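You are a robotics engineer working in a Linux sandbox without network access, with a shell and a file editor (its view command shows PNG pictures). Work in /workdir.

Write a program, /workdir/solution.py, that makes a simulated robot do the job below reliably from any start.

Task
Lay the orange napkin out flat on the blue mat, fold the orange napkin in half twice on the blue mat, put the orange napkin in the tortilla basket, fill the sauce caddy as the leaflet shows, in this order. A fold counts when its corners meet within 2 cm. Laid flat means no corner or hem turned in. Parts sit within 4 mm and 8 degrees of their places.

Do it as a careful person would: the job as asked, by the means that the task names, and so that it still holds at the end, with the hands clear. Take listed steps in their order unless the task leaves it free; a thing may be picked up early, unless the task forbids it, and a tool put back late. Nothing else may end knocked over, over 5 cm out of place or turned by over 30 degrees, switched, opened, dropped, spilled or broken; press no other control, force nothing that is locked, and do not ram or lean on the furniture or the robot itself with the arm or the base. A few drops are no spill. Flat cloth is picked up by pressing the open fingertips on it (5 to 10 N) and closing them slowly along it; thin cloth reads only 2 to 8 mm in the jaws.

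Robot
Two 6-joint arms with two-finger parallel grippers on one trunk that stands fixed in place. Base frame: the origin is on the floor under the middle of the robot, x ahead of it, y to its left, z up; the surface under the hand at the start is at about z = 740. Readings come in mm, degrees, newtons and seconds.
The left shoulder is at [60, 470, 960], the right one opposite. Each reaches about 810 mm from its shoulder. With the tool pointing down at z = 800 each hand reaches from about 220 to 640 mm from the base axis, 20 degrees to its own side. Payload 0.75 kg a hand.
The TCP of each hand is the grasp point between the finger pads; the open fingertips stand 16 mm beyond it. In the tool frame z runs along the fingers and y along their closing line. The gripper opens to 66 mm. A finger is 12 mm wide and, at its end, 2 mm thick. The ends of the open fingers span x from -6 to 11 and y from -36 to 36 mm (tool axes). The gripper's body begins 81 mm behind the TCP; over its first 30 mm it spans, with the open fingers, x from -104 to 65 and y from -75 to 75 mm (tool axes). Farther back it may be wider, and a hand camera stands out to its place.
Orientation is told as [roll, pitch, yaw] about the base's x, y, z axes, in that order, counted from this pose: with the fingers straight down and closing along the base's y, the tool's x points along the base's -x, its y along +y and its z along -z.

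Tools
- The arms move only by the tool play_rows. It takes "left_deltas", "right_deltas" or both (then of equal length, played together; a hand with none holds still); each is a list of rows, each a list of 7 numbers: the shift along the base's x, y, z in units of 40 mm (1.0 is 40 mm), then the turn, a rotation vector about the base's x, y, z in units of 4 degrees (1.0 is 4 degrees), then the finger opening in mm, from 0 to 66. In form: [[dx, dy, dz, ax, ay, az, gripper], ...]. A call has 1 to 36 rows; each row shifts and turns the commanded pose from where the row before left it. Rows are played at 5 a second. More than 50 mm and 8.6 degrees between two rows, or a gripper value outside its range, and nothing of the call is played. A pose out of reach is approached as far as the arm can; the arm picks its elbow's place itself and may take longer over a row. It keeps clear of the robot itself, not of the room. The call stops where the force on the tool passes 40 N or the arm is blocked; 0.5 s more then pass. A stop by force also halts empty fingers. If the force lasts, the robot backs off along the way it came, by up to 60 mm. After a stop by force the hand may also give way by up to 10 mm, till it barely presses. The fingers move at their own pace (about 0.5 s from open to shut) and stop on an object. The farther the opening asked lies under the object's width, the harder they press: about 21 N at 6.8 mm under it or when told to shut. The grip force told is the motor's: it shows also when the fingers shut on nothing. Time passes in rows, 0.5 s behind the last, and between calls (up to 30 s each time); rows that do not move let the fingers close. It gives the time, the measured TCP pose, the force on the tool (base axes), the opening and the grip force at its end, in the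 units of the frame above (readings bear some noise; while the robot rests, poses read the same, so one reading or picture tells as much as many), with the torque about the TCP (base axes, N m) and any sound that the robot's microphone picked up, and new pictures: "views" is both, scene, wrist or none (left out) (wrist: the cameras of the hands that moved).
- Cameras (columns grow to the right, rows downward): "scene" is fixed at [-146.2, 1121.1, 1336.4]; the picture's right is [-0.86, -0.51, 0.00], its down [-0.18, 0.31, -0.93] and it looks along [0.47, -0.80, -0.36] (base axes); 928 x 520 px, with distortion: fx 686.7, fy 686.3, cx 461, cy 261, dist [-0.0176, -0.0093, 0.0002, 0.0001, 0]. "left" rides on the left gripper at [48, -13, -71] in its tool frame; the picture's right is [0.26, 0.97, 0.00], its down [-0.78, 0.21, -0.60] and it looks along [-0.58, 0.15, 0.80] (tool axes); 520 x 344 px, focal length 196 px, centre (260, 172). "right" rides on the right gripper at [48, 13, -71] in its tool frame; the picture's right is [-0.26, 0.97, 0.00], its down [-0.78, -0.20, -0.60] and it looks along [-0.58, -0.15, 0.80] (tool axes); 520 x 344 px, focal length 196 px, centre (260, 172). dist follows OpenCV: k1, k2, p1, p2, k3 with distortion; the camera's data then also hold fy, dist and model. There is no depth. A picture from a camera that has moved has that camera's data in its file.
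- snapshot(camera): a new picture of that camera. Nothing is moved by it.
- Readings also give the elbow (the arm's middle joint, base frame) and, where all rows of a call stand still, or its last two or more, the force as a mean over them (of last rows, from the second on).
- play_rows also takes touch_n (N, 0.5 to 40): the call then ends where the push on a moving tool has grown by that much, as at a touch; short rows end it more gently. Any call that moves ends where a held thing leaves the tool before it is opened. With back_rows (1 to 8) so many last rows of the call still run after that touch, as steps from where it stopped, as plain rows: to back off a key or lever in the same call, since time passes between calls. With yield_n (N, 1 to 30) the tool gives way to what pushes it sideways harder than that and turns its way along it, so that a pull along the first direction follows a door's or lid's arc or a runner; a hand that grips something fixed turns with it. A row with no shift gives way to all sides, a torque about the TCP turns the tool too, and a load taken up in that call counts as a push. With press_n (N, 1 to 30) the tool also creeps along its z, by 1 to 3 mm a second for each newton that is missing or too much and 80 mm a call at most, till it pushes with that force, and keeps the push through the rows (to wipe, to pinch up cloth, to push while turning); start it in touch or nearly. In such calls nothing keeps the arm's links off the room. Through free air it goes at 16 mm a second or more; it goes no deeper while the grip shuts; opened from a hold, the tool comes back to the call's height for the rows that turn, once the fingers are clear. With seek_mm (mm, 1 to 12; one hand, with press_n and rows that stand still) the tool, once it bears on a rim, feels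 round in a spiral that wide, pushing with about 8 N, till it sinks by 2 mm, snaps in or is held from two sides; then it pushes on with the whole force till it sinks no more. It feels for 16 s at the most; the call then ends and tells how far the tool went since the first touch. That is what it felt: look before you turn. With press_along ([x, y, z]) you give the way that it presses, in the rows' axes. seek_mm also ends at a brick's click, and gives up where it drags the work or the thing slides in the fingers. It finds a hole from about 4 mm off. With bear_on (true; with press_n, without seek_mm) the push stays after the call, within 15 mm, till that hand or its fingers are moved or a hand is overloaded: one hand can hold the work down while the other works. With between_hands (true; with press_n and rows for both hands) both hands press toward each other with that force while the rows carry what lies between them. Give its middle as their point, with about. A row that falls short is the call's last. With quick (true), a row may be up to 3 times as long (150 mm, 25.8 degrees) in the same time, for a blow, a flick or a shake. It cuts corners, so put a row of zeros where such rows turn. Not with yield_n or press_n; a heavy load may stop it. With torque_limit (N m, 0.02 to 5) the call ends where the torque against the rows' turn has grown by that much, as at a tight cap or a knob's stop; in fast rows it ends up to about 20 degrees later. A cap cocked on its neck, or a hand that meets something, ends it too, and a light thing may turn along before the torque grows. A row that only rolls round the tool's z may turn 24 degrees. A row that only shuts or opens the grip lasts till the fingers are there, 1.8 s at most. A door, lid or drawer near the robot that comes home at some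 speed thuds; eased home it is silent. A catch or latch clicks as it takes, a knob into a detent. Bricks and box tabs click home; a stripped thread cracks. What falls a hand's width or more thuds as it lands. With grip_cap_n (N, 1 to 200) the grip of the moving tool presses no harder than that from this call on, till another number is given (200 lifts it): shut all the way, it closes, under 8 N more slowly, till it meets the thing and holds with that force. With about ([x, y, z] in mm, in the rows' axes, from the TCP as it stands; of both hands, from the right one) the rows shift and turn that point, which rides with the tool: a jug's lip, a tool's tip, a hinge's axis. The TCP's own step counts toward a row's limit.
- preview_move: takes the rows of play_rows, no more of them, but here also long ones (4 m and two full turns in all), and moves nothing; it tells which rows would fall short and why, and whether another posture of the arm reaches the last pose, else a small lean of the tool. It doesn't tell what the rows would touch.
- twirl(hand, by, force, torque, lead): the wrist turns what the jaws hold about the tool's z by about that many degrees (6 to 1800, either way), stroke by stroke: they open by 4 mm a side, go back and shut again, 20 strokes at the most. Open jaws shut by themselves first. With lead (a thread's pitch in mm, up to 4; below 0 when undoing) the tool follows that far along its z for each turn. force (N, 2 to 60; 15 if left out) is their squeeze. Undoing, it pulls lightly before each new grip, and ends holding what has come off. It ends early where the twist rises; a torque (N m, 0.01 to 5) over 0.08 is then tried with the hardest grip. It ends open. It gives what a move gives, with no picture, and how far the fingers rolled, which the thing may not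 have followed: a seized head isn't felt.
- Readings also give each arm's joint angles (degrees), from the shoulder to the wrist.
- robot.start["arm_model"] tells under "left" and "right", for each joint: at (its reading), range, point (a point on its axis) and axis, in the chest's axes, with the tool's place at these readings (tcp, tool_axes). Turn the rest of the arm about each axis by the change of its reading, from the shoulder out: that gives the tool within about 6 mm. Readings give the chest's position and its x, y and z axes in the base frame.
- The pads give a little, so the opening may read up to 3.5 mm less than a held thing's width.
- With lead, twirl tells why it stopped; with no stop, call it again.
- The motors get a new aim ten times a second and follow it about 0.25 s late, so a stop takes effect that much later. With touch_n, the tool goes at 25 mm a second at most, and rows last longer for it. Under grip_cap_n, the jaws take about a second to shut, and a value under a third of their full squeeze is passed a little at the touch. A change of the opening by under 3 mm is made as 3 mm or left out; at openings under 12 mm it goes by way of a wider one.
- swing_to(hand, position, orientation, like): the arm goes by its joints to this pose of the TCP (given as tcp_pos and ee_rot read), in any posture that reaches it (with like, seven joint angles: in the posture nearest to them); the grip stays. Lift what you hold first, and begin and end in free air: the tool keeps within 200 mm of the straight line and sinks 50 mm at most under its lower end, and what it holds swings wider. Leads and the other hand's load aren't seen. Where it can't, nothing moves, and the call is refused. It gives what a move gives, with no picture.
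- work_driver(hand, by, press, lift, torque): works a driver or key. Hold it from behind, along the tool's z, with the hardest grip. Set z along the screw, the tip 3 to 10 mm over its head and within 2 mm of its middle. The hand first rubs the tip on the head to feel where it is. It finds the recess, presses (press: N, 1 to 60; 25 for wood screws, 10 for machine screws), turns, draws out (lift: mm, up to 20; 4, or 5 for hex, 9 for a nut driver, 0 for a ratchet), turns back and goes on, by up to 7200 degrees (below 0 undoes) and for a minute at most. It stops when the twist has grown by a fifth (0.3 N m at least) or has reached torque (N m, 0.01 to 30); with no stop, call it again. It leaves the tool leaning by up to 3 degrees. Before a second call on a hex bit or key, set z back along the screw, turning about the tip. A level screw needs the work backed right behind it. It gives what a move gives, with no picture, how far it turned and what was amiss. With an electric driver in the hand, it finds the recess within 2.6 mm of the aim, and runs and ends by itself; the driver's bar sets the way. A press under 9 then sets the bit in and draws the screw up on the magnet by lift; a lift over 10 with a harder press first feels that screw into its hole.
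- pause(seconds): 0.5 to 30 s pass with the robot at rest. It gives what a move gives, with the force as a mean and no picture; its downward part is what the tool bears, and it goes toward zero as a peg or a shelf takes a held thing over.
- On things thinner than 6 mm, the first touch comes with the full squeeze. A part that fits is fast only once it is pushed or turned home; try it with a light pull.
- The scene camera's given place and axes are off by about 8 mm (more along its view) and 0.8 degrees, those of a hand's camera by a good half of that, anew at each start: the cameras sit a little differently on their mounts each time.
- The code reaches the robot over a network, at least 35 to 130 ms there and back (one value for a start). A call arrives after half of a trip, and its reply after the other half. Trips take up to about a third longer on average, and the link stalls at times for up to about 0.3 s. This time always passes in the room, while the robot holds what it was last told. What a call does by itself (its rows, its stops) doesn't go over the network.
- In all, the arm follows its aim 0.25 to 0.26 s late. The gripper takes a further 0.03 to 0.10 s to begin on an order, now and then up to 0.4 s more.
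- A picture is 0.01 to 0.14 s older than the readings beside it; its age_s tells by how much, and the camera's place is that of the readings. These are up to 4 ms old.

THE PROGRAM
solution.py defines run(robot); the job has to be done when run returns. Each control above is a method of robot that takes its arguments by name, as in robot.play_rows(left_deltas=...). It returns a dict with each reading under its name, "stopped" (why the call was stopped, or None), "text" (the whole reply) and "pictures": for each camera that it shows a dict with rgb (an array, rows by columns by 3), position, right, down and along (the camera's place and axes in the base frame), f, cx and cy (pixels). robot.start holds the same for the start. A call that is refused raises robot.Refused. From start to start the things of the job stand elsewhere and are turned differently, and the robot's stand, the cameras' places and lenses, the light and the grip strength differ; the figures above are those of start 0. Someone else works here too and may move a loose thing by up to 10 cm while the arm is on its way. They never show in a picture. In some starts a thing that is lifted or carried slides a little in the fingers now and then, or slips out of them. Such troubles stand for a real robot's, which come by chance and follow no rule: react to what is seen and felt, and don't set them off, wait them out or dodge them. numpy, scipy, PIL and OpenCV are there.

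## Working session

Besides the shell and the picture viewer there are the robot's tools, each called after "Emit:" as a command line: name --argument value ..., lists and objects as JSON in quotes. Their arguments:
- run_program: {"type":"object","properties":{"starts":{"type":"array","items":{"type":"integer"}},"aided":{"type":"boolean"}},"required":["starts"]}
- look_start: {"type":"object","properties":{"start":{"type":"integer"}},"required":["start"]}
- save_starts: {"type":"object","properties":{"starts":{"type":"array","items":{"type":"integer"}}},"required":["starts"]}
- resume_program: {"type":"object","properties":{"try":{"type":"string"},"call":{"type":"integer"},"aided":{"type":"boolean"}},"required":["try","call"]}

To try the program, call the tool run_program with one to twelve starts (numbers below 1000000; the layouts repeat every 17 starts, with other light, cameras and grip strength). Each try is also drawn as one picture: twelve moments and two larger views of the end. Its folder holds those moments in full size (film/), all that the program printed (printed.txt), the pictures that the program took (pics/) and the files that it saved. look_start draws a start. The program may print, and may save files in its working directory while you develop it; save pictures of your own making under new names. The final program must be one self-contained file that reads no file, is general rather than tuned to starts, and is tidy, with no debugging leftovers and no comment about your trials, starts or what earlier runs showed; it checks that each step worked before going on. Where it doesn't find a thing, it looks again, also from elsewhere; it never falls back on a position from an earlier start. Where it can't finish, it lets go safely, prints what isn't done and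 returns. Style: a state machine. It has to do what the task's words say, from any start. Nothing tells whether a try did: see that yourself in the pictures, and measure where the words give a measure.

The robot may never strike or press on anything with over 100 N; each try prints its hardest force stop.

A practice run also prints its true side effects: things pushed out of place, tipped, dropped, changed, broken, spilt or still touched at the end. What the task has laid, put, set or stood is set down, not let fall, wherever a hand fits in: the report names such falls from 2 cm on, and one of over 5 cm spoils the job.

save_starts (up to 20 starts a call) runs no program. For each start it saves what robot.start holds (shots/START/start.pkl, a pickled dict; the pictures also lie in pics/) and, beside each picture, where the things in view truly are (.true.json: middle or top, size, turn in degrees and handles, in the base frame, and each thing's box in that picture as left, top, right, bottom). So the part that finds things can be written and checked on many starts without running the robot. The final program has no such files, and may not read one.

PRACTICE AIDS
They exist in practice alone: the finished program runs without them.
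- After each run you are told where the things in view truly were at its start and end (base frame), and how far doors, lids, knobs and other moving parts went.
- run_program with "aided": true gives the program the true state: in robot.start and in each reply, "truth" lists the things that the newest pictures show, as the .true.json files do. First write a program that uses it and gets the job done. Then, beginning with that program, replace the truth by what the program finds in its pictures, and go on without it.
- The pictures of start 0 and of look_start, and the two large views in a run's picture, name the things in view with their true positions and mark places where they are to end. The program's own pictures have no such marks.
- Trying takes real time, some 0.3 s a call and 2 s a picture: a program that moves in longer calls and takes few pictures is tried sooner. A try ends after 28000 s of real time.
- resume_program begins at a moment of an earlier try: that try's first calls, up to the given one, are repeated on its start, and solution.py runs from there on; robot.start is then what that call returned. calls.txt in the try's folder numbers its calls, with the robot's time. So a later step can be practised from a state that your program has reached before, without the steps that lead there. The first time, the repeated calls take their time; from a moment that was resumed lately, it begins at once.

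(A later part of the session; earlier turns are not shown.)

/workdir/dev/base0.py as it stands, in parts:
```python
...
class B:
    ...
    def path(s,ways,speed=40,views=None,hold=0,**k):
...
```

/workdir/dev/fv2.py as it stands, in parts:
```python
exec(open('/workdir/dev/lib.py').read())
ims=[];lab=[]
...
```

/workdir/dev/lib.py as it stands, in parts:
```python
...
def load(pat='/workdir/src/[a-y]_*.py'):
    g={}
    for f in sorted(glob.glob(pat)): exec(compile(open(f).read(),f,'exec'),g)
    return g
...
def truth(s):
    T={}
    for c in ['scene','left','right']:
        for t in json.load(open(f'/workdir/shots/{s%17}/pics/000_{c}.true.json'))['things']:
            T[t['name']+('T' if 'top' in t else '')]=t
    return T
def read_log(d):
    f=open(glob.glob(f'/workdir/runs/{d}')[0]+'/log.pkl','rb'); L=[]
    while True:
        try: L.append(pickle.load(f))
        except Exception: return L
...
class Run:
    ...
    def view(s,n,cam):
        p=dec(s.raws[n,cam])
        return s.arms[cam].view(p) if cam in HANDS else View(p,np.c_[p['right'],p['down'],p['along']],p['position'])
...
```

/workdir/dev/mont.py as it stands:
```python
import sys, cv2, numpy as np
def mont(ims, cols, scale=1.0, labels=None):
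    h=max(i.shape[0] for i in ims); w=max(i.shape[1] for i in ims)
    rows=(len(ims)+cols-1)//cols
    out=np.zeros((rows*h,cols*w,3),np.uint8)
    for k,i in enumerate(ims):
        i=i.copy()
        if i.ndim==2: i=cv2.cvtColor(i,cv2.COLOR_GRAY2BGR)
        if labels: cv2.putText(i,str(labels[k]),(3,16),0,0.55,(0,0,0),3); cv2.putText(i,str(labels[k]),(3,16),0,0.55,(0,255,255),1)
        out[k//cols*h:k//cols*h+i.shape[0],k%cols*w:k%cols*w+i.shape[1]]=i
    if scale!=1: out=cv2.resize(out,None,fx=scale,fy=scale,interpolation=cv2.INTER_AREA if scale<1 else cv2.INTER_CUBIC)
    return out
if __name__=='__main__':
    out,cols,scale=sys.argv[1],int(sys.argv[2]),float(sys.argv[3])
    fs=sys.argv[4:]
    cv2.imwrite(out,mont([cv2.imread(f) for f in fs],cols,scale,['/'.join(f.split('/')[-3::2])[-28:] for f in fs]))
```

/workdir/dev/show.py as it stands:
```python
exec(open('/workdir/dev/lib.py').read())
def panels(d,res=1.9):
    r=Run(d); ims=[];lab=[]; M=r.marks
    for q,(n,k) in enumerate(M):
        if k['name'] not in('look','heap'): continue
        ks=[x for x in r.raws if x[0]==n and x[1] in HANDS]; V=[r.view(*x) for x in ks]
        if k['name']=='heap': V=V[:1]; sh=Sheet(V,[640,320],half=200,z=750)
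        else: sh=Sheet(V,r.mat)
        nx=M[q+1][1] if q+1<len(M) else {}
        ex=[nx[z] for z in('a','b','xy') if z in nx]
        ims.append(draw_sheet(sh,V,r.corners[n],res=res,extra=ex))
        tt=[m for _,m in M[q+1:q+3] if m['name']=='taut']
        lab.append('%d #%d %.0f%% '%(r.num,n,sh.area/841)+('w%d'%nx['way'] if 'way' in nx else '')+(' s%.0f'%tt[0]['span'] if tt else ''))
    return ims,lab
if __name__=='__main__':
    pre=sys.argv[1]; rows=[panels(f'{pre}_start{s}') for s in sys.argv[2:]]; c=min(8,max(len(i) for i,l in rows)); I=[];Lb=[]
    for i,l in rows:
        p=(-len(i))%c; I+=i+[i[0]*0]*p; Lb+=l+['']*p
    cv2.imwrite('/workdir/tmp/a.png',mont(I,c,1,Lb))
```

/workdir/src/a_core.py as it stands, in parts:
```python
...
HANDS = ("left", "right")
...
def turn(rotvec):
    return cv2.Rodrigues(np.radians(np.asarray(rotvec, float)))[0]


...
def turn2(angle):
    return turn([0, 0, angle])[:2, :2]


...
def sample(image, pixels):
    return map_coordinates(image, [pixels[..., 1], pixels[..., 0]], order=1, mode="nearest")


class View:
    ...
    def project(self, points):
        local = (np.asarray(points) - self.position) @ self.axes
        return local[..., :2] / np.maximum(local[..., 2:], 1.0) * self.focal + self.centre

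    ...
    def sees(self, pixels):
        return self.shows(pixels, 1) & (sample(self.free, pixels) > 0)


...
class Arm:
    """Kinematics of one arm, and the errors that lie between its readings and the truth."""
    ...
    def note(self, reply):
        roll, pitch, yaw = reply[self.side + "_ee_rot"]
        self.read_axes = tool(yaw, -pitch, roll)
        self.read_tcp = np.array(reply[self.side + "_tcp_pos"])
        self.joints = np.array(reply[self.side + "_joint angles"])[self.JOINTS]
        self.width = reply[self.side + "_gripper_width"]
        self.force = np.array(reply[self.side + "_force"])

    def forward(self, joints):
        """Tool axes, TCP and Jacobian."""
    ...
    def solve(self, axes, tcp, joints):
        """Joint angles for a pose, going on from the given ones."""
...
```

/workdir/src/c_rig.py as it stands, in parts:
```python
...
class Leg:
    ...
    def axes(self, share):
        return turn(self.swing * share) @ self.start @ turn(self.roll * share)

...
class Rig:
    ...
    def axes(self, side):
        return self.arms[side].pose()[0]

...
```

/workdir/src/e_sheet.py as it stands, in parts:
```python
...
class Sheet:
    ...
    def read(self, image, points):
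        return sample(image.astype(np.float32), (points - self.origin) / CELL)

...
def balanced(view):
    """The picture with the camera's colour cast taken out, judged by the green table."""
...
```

View /workdir/tmp/a.png

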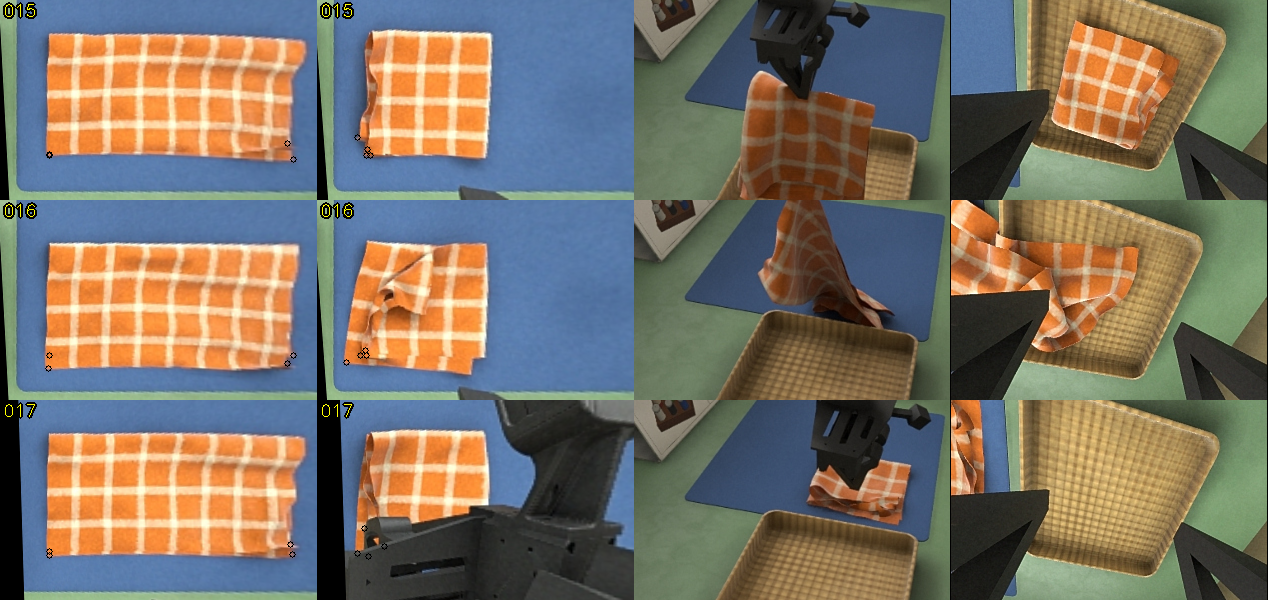

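```bash
cd /workdir; cat > dev/t7.py <<'EOF'
exec(open('/workdir/dev/lib.py').read())
import re,collections
C=collections.Counter()
for d in sorted(glob.glob('runs/0*')):
    if not os.path.exists(d+'/log.pkl') or int(d[5:8])<5: continue
    for n,name,k,r in read_log(d[5:]):
        t=r.get('text','')
        ls=[l for l in t.split('\n') if l and not re.match(r'^(t|left_|right_|chest|truth|\{|\[)',l)]
        for l in ls:
            key=re.sub(r'[-\d.]+','#',l)[:150]
            if C[key]<2 and 'icture' not in l: print(d[5:],n,l[:330])
            C[key]+=1
print(C.most_common(12))
EOF
python3 dev/t7.py | head -50; grep -v snaps runs/017_start8/dev.txt | cut -c1-150 | tail -14
```

```text
005_start0 1 left joints allow a turn about the tool's z of: [170.0, -170.0]
005_start0 1 right joints allow a turn about the tool's z of: [170.0, -170.0]
005_start0 2 left joints allow a turn about the tool's z of: [120.0, -220.0]
005_start0 2 right joints allow a turn about the tool's z of: [230.0, -120.0]
005_start0 17 stopped in row 8 (right hand): the held thing left the tool; the commanded pose is now the measured one
005_start0 21 stopped in row 9 (left hand): the force on the tool changed by as much as was asked; the commanded pose now lies on the row's line, as far along as the tool got
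005_start0 32 stopped in row 10 (left hand): the force on the tool changed by as much as was asked; the commanded pose now lies on the row's line, as far along as the tool got
005_start0 41 left hand out of reach, approached as far as the arm can: row 12 (row 12: the arm is stretched; short by 5.0 mm and 1.0 degrees)
005_start0 41 right hand out of reach, approached as far as the arm can: row 12 (row 12: the arm is stretched; short by 3.0 mm and 1.0 degrees)
005_start0 43 stopped in row 2 (right hand): the force on the tool changed by as much as was asked; the commanded pose now lies on the row's line, as far along as the tool got
005_start1 12 left hand out of reach, approached as far as the arm can: row 1 (row 1: the arm is stretched; short by 19.0 mm and 0.0 degrees)
005_start1 18 stopped in row 6 (left hand): the held thing left the tool; the commanded pose is now the measured one
005_start1 27 left hand out of reach, approached as far as the arm can: row 11 (row 11: joint 6 at its end (1 is at the shoulder); short by 10.0 mm and 8.0 degrees)
005_start1 28 left hand out of reach, approached as far as the arm can: row 1 (row 1: joint 6 at its end (1 is at the shoulder); short by 4.0 mm and 8.0 degrees)
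005_start11 46 stopped in row 7 (right hand): the force on the tool changed by as much as was asked; the commanded pose now lies on the row's line, as far along as the tool got
005_start3 42 right hand out of reach, approached as far as the arm can: row 10 (row 10: joint 6 at its end (1 is at the shoulder); short by 3.0 mm and 3.0 degrees)
005_start3 45 stopped in row 6 (right hand): the held thing left the tool; the commanded pose is now the measured one
005_start6 30 right hand out of reach, approached as far as the arm can: row 10 (row 10: the arm is stretched; short by 16.0 mm and 3.0 degrees)
005_start6 53 right hand out of reach, approached as far as the arm can: row 4 (row 4: joint 5 at its end (1 is at the shoulder); short by 4.0 mm and 0.0 degrees)
005_start8 49 stopped in row 6 (left hand): the held thing left the tool; the commanded pose is now the measured one
008_start8 6 left hand out of reach, approached as far as the arm can: row 16 (row 16: the arm would meet the robot's body; short by 12.0 mm and 0.0 degrees)
008_start8 6 right hand out of reach, approached as far as the arm can: row 16 (row 16: the arm would meet the robot's body; short by 10.0 mm and 0.0 degrees)
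008_start8 7 left hand out of reach, approached as far as the arm can: row 1 (row 1: the arm would meet the robot's body; short by 4.0 mm and 0.0 degrees)
008_start8 7 right hand out of reach, approached as far as the arm can: row 1 (row 1: the arm would meet the robot's body; short by 6.0 mm and 0.0 degrees)
011_start8 6 left hand out of reach, approached as far as the arm can: row 1 (row 1: the arm can't take that pose from this posture; short by 5.0 mm and 6.0 degrees)
011_start8 6 right hand out of reach, approached as far as the arm can: row 1 (row 1: the arm can't take that pose from this posture; short by 7.0 mm and 6.0 degrees)
017_start8 17 right hand out of reach, approached as far as the arm can: row 4 (row 4: the arm would meet the other arm; short by 22.0 mm and 1.0 degrees)
[("left joints allow a turn about the tool's z of: [#, #]", 604), ("right joints allow a turn about the tool's z of: [#, #]", 560), ('left hand out of reach, approached as far as the arm can: row # (row #: joint # at its end (# is at the shoulder); short by # mm and # degrees)', 16), ("stopped in row # (left hand): the force on the tool changed by as much as was asked; the commanded pose now lies on the row's line, as far along as th", 9), ("stopped in row # (right hand): the force on the tool changed by as much as was asked; the commanded pose now lies on the row's line, as far along as t", 9), ('left hand out of reach, approached as far as the arm can: row # (row #: the arm is stretched; short by # mm and # degrees)', 8), ('right hand out of reach, approached as far as the arm can: row # (row #: joint # at its end (# is at the shoulder); short by # mm and # degrees)', 8), ('stopped in row # (right hand): the held thing left the tool; the commanded pose is now the measured one', 7), ("left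 hand out of reach, approached as far as the arm can: row # (row #: the arm would meet the robot's body; short by # mm and # degrees)", 7), ("right hand out of reach, approached as far as the arm can: row # (row #: the arm would meet the robot's body; short by # mm and # degrees)", 6), ('stopped in row # (left hand): the held thing left the tool; the commanded pose is now the measured one', 4), ('right hand out of reach, approached as far as the arm can: row # (row #: the arm is stretched; short by # mm and # degrees)', 2)]
   !! gap arms -24 room 200
17 play_ w9 t 152.2   l [ 358  112 1025] [   1   -4 -106] F[0 0 0] w65.9 r [327 132 868] [ 20 -11   0] F[ 2  5 -3] w29.6 C [[291,149,743],[287,136,743
== look {'area': 85.2}
   !! gap arms -9 room 170
18 play_ w5 t 155.1   r [ 335 -238 1046] [  2 -12  52] F[3 4 1] w65.6 C [[291,149,743],[287,136,743],[299,117,745],[321,141,746]] 0.26 
   !! gap arms -8 room 4
19 play_ w8 t 159.3   l [ 306 -129  806] [-11  -8  -6] F[-4  8  1] w53.9 C [[291,149,743],[287,136,743],[299,117,745],[321,141,746]] 0.26 
   !! gap arms 27 room 1
20 play_ w4 t 161.2   l [ 298 -118  769] [-8 -6 -7] F[-2  5  0] w53.9 C [[291,149,743],[287,136,743],[299,117,745],[321,141,746]] 0.26 
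21 play_ w4 t 163.4 {'press_n': 7, 'press_along': [0, 0, -1]}  l [ 298 -118  759] [-9 -6 -7] F[ 0 -3  9] w22.4 C [[291,149,743],[287,136,743],[299,117
22 play_ w10 t 168.5   l [330 364 960] [-9 -5 -7] F[ 4 -2  1] w0.0 C [[291,149,743],[287,136,743],[299,117,745],[321,141,746]] 0.26 
24 play_ w5 t 171.8   l [315 250 771] [-9 -5 -8] F[-3  2  1] w0.0 C [[291,149,743],[287,136,743],[299,117,745],[321,141,746]] 0.26 
25 play_ w3 t 173.7   l [313 251 805] [-8 -4 -8] F[-1  1 -3] w40.0 C [[291,149,743],[287,136,743],[299,117,745],[321,141,746]] 0.26 
26 play_ w5 t 175.7   l [310 306 947] [ 1  0 -5] F[ 0 -1 -3] w66.0 C [[291,149,743],[287,136,743],[299,117,745],[321,141,746]] 0.26 
```

```bash
cd /workdir; cat > dev/t8.py <<'EOF'
exec(open('/workdir/dev/lib.py').read())
D=[]
for d in sorted(glob.glob('runs/00[45]*')):
    if not os.path.exists(d+'/log.pkl'): continue
    L=read_log(d[5:]); st=L[0][3]
    for h in HANDS:
        a=Arm(h,st); R,p=a.read_axes,a.read_tcp; q=a.solve(R,p,a.joints); ok=True; hist=[q]
        for n,name,k,r in L[1:]:
            if name!='play_rows': continue
            a.note(r); t=r['text']
            if 'now the measured' in t and h+'_deltas' in k: R,p=a.read_axes,a.read_tcp; q=a.solve(R,p,a.joints); ok=True; hist=[q]; continue
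            if h+'_deltas' not in k: continue
            if r['stopped'] or 'out of reach' in t or 'press_n' in k or 'quick' in k: ok=False
            if not ok: continue
            for row in k[h+'_deltas']:
                p=p+40*np.array(row[:3]); R=turn(4*np.array(row[3:6]))@R; q=a.solve(R,p,q); hist.append(q)
            qm=a.solve(a.read_axes,a.read_tcp,a.joints)
            if a.read_tcp[2]>765: D.append(dict(run=d[5:],h=h,n=n,q=q,e=qm-q,hist=np.array(hist),p=p,dp=a.read_tcp-p,rest=sum(1 for row in k[h+'_deltas'][-2:] if not any(row[:6])),qr=a.joints-qm,J=a.forward(q)[2]))
pickle.dump(D,open('tmp/bl.pkl','wb'))
print(len(D)); E=np.array([x['e'] for x in D]); print('mean',E.mean(0).round(2).tolist(),'sd',E.std(0).round(2).tolist()); P=np.array([x['dp'] for x in D]); print(P.mean(0),P.std(0)); print(np.array([x['qr'] for x in D]).std(0).round(2).tolist())
import PIL.Image
W=330;im=np.full((2*W,3*W,3),255,np.uint8)
for j in range(6):
    for x in D:
        H=x['hist'][:,j]; s=0; b=1.0; y=H[0]
        for v in H: y=np.clip(y,v-b,v+b)
        s=(y-H[-1])/b
        cv2.circle(im,(int(j%3*W+W/2+s*120+np.random.randn()*5),int(j//3*W+W/2-x['e'][j]*60)),1,(0,0,255) if x['rest']==2 else (255,0,0),-1)
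    cv2.line(im,(j%3*W,j//3*W+W//2),(j%3*W+W,j//3*W+W//2),(0,0,0))
cv2.imwrite('tmp/a.png',im)
EOF
python3 dev/t8.py
```

```text
427
mean [-0.36, 0.4, -0.52, 0.98, 0.98, -0.76] sd [0.44, 1.17, 1.85, 0.95, 1.28, 1.11]
[-0.9 -0.6 -0.6] [2.7 3.3 3.9]
[0.04, 0.06, 0.09, 0.05, 0.07, 0.06]
```

View /workdir/tmp/a.png

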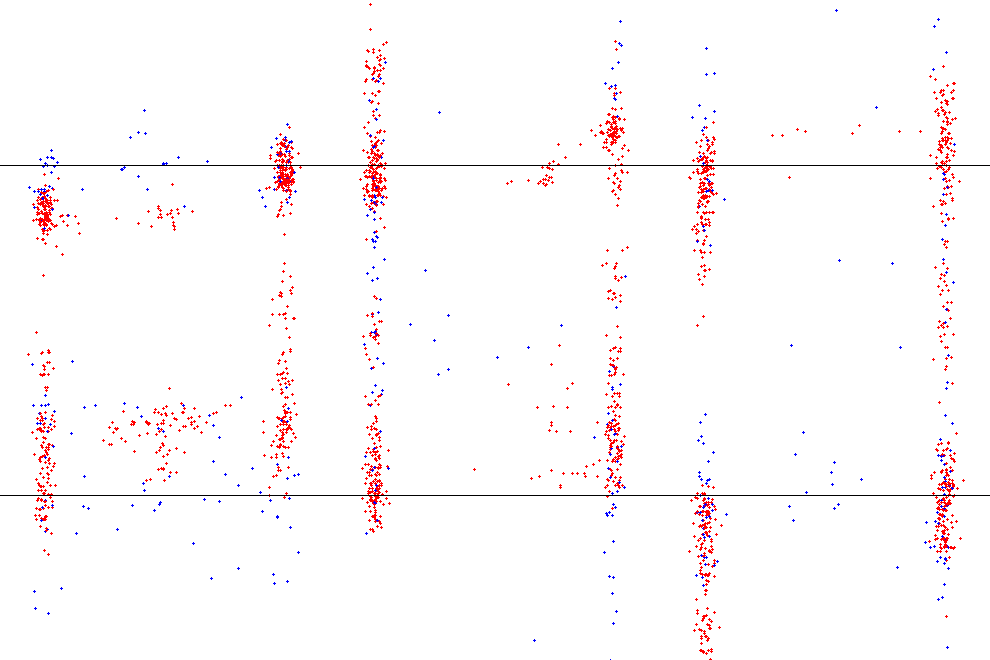

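```bash
cd /workdir; cat > dev/t9.py <<'EOF'
exec(open('/workdir/dev/lib.py').read())
D=pickle.load(open('tmp/bl.pkl','rb'))
D=[x for x in D if x['n']<=9]
keys=sorted({(x['run'],x['h']) for x in D}); print(len(D),len(keys))
def state(H,b):
    y=H[0].copy()
    for v in H: y=np.clip(y,v-b,v+b)
    return y-H[-1]
def res(b,show=False):
    R=[]
    for k in keys:
        X=[x for x in D if (x['run'],x['h'])==k]
        r=np.array([np.r_[x['J'][3:]@(x['e']-state(x['hist'],b[:6])-b[6:]),3*x['J'][:3]@(x['e']-state(x['hist'],b[:6])-b[6:])] for x in X]); R.append(r-r.mean(0))
    return np.vstack(R)
print('none',res(np.zeros(12)+1e-6).std(0))
s=least_squares(lambda b:res(b).ravel(),np.r_[np.ones(6)*.4,np.zeros(6)],loss='soft_l1'); print(s.x.round(2).tolist(),res(s.x).std(0))
for k in keys[:4]:
    for x in D:
        if (x['run'],x['h'])==k: print(k,x['n'],x['dp'],x['e'],np.sign(state(x['hist'],np.ones(6)*.3)).astype(int))
EOF
python3 dev/t9.py
```

```text
321 44
none [1.6 2.4 3.3 1.4 2.4 1.1]
[0.34, 0.57, 0.44, 0.2, 0.17, 0.41, 0.32, 1.57, 0.17, -0.64, -0.01, 0.69] [0.8 0.9 1.  0.8 2.  0.7]
('004_start0', 'left') 1 [-1.3 -1.1  5.5] [-0.2 -0.4 -0.4  0.9  0.5 -0.4] [ 1 -1 -1  1  1  1]
('004_start0', 'left') 2 [-3.5  0.3  3. ] [-0.3  0.2 -1.   1.4  2.1 -0.7] [ 1 -1 -1 -1  1  1]
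('004_start0', 'left') 3 [-1.2  3.7 -7.4] [-0.8  0.7  0.1  3.   0.8 -3.3] [-1  1 -1  1  1 -1]
('004_start0', 'left') 4 [ 0.3  3.5 -1.4] [-0.9 -0.   0.2  1.8  0.3 -2.2] [-1  1 -1  1 -1 -1]
('004_start0', 'left') 5 [-2.4  1.5  1.5] [ 0.1 -0.8  0.9 -0.1 -0.4 -0.3] [ 1 -1  1 -1 -1 -1]
('004_start0', 'left') 6 [-3.4  0.2 -1.6] [-0.2  1.6 -2.6  1.1  3.4  0.1] [ 1 -1  1 -1  1  1]
('004_start0', 'left') 7 [-3.1 -1.7 -0.5] [-0.1 -0.3  0.7  1.   0.  -0.5] [ 1 -1  1  1 -1 -1]
('004_start0', 'left') 8 [-5.4 -4.5  1.7] [ 0.7 -3.2  6.2 -0.6 -3.4  0.5] [ 1 -1  1 -1  1  1]
('004_start0', 'right') 1 [ 1.6 -2.6  4.1] [-0.9 -0.7  0.1  0.9 -0.  -0.2] [-1 -1 -1  1  1  1]
('004_start0', 'right') 2 [-2.8  0.7  4.8] [-0.2 -0.2 -0.6  1.1  1.5 -0.5] [ 1 -1 -1 -1  1  1]
('004_start0', 'right') 3 [-0.6 -2.9 -4.9] [-0.8  0.5  0.1  2.1  0.7 -2.6] [-1  1 -1 -1  1 -1]
('004_start0', 'right') 4 [-3.8 -4.5 -5.3] [-0.2 -0.   1.1  0.5 -0.1 -0.5] [-1 -1  1  1 -1 -1]
('004_start0', 'right') 5 [-0.5 -0.6 -1.3] [ 0.2 -0.1  0.4 -0.4 -0.2 -0.2] [ 1 -1  1 -1 -1 -1]
('004_start0', 'right') 6 [-3.8  0.8 -2.3] [-0.1  1.2 -1.3  0.5  2.6  0.4] [ 1 -1  1 -1 -1  1]
('004_start0', 'right') 7 [ 1.5 -0.8 -2. ] [-1.2  0.5 -0.1  1.9  0.3 -2.4] [-1  1 -1  1  1 -1]
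('004_start1', 'left') 1 [-1.3 -4.  -2.2] [-0.1  1.2 -1.3  1.2  1.   0.1] [ 1  1 -1  1 -1  1]
('004_start1', 'left') 2 [-2.1 -2.9  6.1] [-0.3  0.4 -1.8  1.8  2.4 -1. ] [ 1 -1 -1 -1  1  1]
('004_start1', 'left') 3 [ 0.   2.5 -4.2] [-0.9  0.5 -0.2  3.5  0.9 -3.8] [-1  1 -1  1  1 -1]
('004_start1', 'left') 4 [1.8 3.  1.2] [-1.2 -0.3  0.1  2.4  0.3 -3. ] [-1  1 -1  1 -1 -1]
('004_start1', 'left') 5 [-1.9 -0.6  3.2] [ 0.2 -0.4  0.   0.1 -0.  -0.1] [ 1 -1  1 -1 -1 -1]
('004_start1', 'left') 6 [-3.6 -1.4  0.8] [-0.1  1.8 -3.2  1.1  3.9  0.4] [ 1 -1  1 -1  1  1]
('004_start1', 'left') 7 [-3.6 -3.2  2.2] [-0.  -0.3  0.2  1.2  0.7 -0.2] [ 1 -1  1  1 -1 -1]
('004_start1', 'left') 8 [-7.  -0.4 -0.1] [-0.4 -1.1  2.3  1.5  0.  -0.5] [ 1 -1  1  1  1  1]
('004_start1', 'right') 1 [-1.4 -3.5  1.7] [-0.6 -0.6  0.6  0.7  0.2  0.1] [-1 -1  1  1  1  1]
('004_start1', 'right') 2 [-2.7  1.   3.7] [-0.1 -0.2 -0.4  1.1  1.1 -0.5] [ 1 -1 -1 -1  1  1]
('004_start1', 'right') 3 [-0.2 -3.3 -6.5] [-0.8  0.7  0.1  2.   0.5 -2.3] [-1  1 -1 -1  1 -1]
('004_start1', 'right') 4 [-2.  -7.  -6.5] [-0.8  0.1  1.2  0.8 -0.1 -1. ] [-1 -1  1  1 -1 -1]
('004_start1', 'right') 5 [-1.7 -1.  -0.7] [ 0.3 -0.2  0.4 -0.4  0.  -0.2] [ 1 -1  1 -1 -1 -1]
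('004_start1', 'right') 6 [-2.9  1.9 -1.7] [ 0.   1.5 -1.9  0.6  3.   0.6] [ 1 -1  1 -1 -1  1]
('004_start1', 'right') 7 [ 1.8 -1.  -1. ] [-1.2  0.6 -0.5  2.1  0.8 -2.6] [-1  1 -1  1  1 -1]
```

```bash
cd /workdir; python3 dev/show.py 005 0 1 2 3 4 5 6 7 9 10 11; python3 -c "
import cv2; a=cv2.imread('/workdir/tmp/a.png'); print(a.shape); h=a.shape[0]//11
import numpy as np
b=np.hstack([a[:6*h,h:],np.vstack([a[6*h:11*h,h:],a[:h,h:]*0])]); cv2.imwrite('/workdir/tmp/a.png',cv2.resize(b,None,fx=.75,fy=.75,interpolation=cv2.INTER_AREA))"
```

```text
(660, 990, 3)Traceback (most recent call last):
  File "/workdir/dev/show.py", line 18, in <module>
    p=(-len(i))%c; I+=i+[i[0]*0]*p; Lb+=l+['']*p
                         ~^^^
IndexError: list index out of range
```

View /workdir/tmp/a.png

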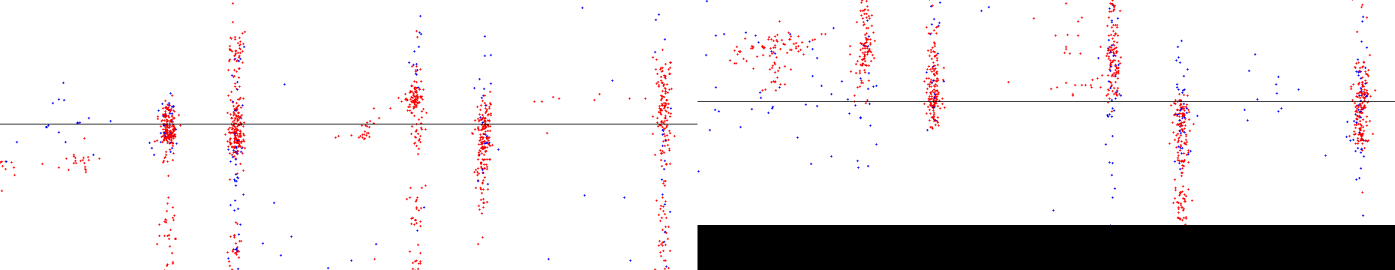

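```bash
cd /workdir; sed -i "s/rows=\[panels(f'{pre}_start{s}') for s in sys.argv\[2:\]\];/rows=[panels(f'{pre}_start{s}') for s in sys.argv[2:]]; rows=[x for x in rows if x[0]];/" dev/show.py; python3 dev/show.py 005 0 1 3 6 9 11
```

```text
(no output)
```

View /workdir/tmp/a.png

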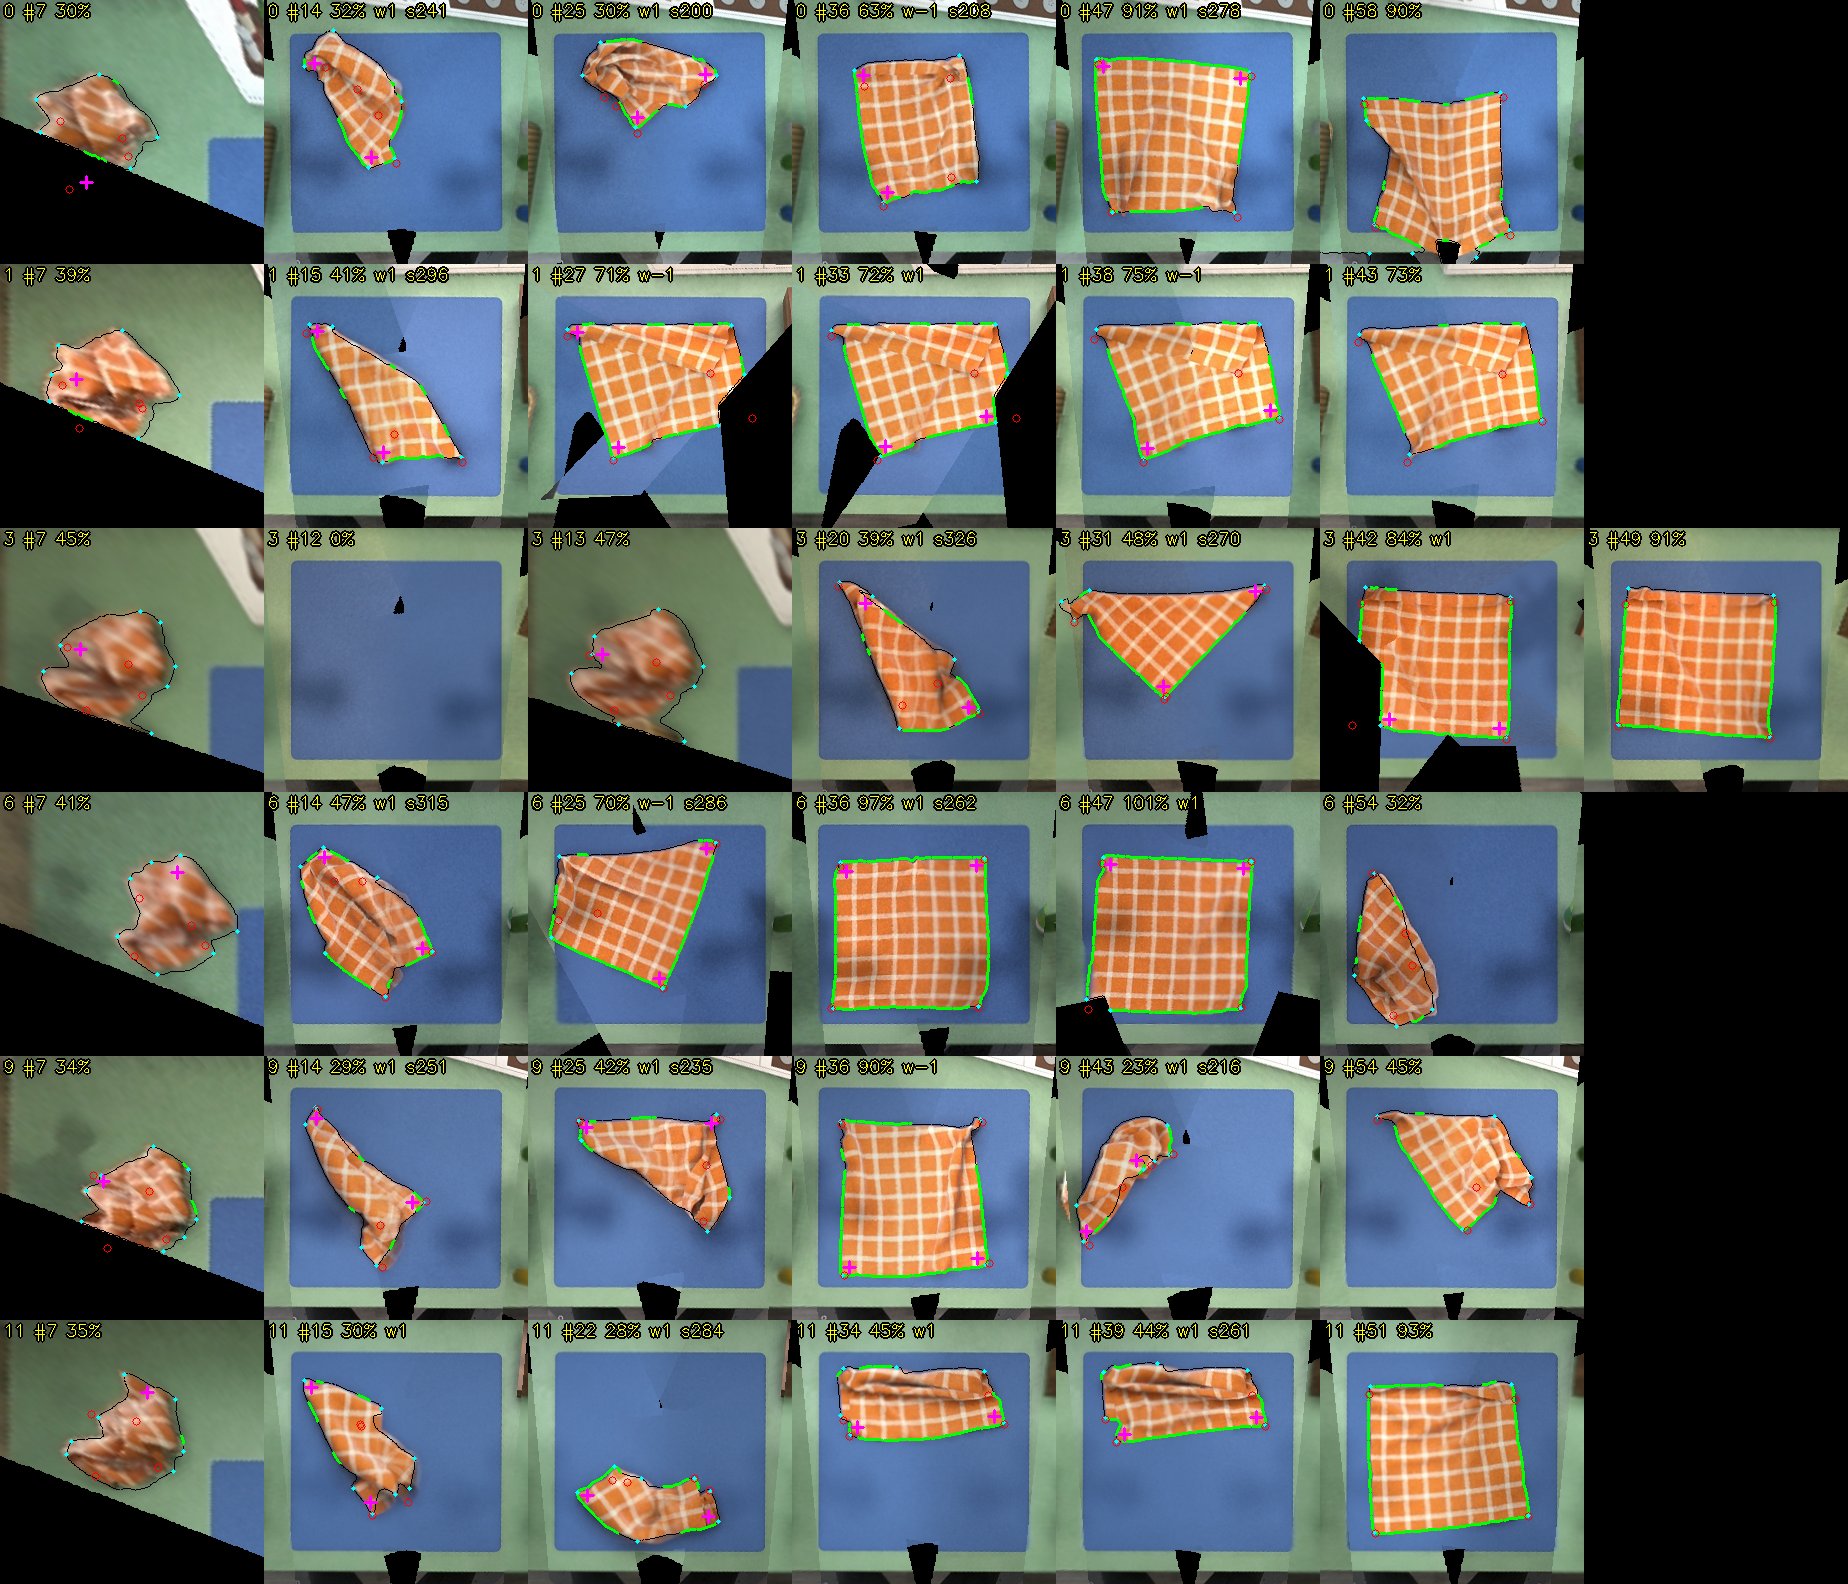

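```bash
cd /workdir; cat > dev/t10.py <<'EOF'
exec(open('/workdir/dev/lib.py').read())
import PIL
for s in range(12):
    r=Run(f'005_start{s}'); T=truth(s); B=T['tortilla basket']; N=T['orange napkin']
    g=np.stack(np.meshgrid(np.linspace(-1,1,60),np.linspace(-1,1,60)),-1).reshape(-1,2)
    Pb=np.c_[g*100@turn2(B['yaw']).T+B['centre'][:2],np.full(len(g),750)]; Pn=np.c_[g*35+N['centre'][:2],np.full(len(g),765)]
    out=[]
    for P in (Pb,Pn):
        C=[];cl=[]
        for (n,c) in r.raws:
            if c!='left' or n>7: continue
            v=r.view(n,c); px=v.project(P); ok=v.sees(px)&((P-v.position)@v.axes[:,2]>50)
            if ok.mean()>.3:
                im=balanced(v); C.append(np.stack([sample(im[...,k],px[ok]) for k in range(3)],1)); cl.append((sample(v.rgb[...,0]*1.,px[ok])>250).mean())
        if not C: out.append('none'); continue
        C=np.vstack(C)+2; u=np.log(C[:,0]/C[:,1]); w=np.log(C[:,1]/C[:,2]); hue=60*(C[:,1]-C[:,2])/(C[:,0]-C[:,2]+1e-3)
        out.append('u%s v%s hue%s R%.0f clip%.2f'%(np.percentile(u,[5,50,95]).round(2).tolist(),np.percentile(w,[5,50,95]).round(2).tolist(),np.percentile(hue,[2,25,50,75,98]).round().astype(int).tolist(),np.median(C[:,0]),np.mean(cl)))
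    print(s,' | '.join(out))
EOF
python3 dev/t10.py
```

```text
0 u[0.16, 0.19, 0.23] v[0.36, 0.42, 0.49] hue[34, 36, 37, 38, 40] R164 clip0.00 | u[0.13, 0.38, 0.68] v[0.17, 0.31, 0.86] hue[17, 21, 23, 26, 39] R158 clip0.00
1 u[0.16, 0.18, 0.22] v[0.31, 0.39, 0.45] hue[34, 36, 37, 37, 39] R193 clip0.00 | u[0.19, 0.42, 0.64] v[0.16, 0.33, 0.84] hue[16, 21, 23, 24, 31] R206 clip0.00
2 u[0.12, 0.18, 0.23] v[0.33, 0.41, 0.49] hue[35, 37, 38, 39, 43] R199 clip0.05 | u[0.15, 0.42, 0.65] v[0.13, 0.34, 0.84] hue[17, 21, 23, 24, 31] R183 clip0.03
3 u[0.16, 0.2, 0.25] v[0.35, 0.41, 0.49] hue[33, 35, 36, 37, 39] R156 clip0.00 | u[0.14, 0.38, 0.66] v[0.13, 0.29, 0.78] hue[16, 20, 22, 24, 38] R157 clip0.05
4 u[-0.18, 0.2, 0.24] v[0.22, 0.4, 0.48] hue[33, 35, 36, 39, 498] R162 clip0.00 | u[-0.18, 0.47, 0.68] v[0.18, 0.39, 0.9] hue[17, 21, 22, 24, 450] R155 clip0.00
5 u[0.18, 0.21, 0.25] v[0.36, 0.42, 0.48] hue[33, 35, 36, 37, 38] R165 clip0.00 | u[0.22, 0.47, 0.71] v[0.16, 0.34, 0.87] hue[17, 19, 21, 22, 27] R146 clip0.00
6 u[0.17, 0.21, 0.26] v[0.33, 0.4, 0.48] hue[32, 34, 35, 36, 38] R165 clip0.00 | u[0.21, 0.51, 0.76] v[0.16, 0.43, 0.88] hue[15, 20, 22, 23, 28] R172 clip0.00
7 u[0.15, 0.2, 0.25] v[0.35, 0.4, 0.47] hue[32, 35, 36, 37, 41] R171 clip0.00 | u[0.18, 0.44, 0.69] v[0.17, 0.34, 0.83] hue[16, 20, 22, 24, 33] R164 clip0.00
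8 u[0.15, 0.18, 0.22] v[0.34, 0.42, 0.51] hue[35, 37, 38, 39, 41] R196 clip0.00 | u[0.2, 0.47, 0.7] v[0.18, 0.41, 0.9] hue[17, 21, 23, 24, 31] R161 clip0.00
9 u[0.14, 0.17, 0.21] v[0.34, 0.4, 0.47] hue[36, 37, 38, 39, 41] R172 clip0.00 | u[0.14, 0.34, 0.62] v[0.16, 0.29, 0.82] hue[19, 22, 24, 27, 35] R207 clip0.02
10 u[0.14, 0.17, 0.21] v[0.31, 0.39, 0.45] hue[34, 37, 38, 39, 40] R200 clip0.00 | u[0.19, 0.43, 0.66] v[0.18, 0.34, 0.69] hue[17, 20, 22, 24, 32] R182 clip0.09Traceback (most recent call last):
  File "/workdir/dev/t10.py", line 4, in <module>
    r=Run(f'005_start{s}'); T=truth(s); B=T['tortilla basket']; N=T['orange napkin']
                                          ~^^^^^^^^^^^^^^^^^^^
KeyError: 'tortilla basket'
```

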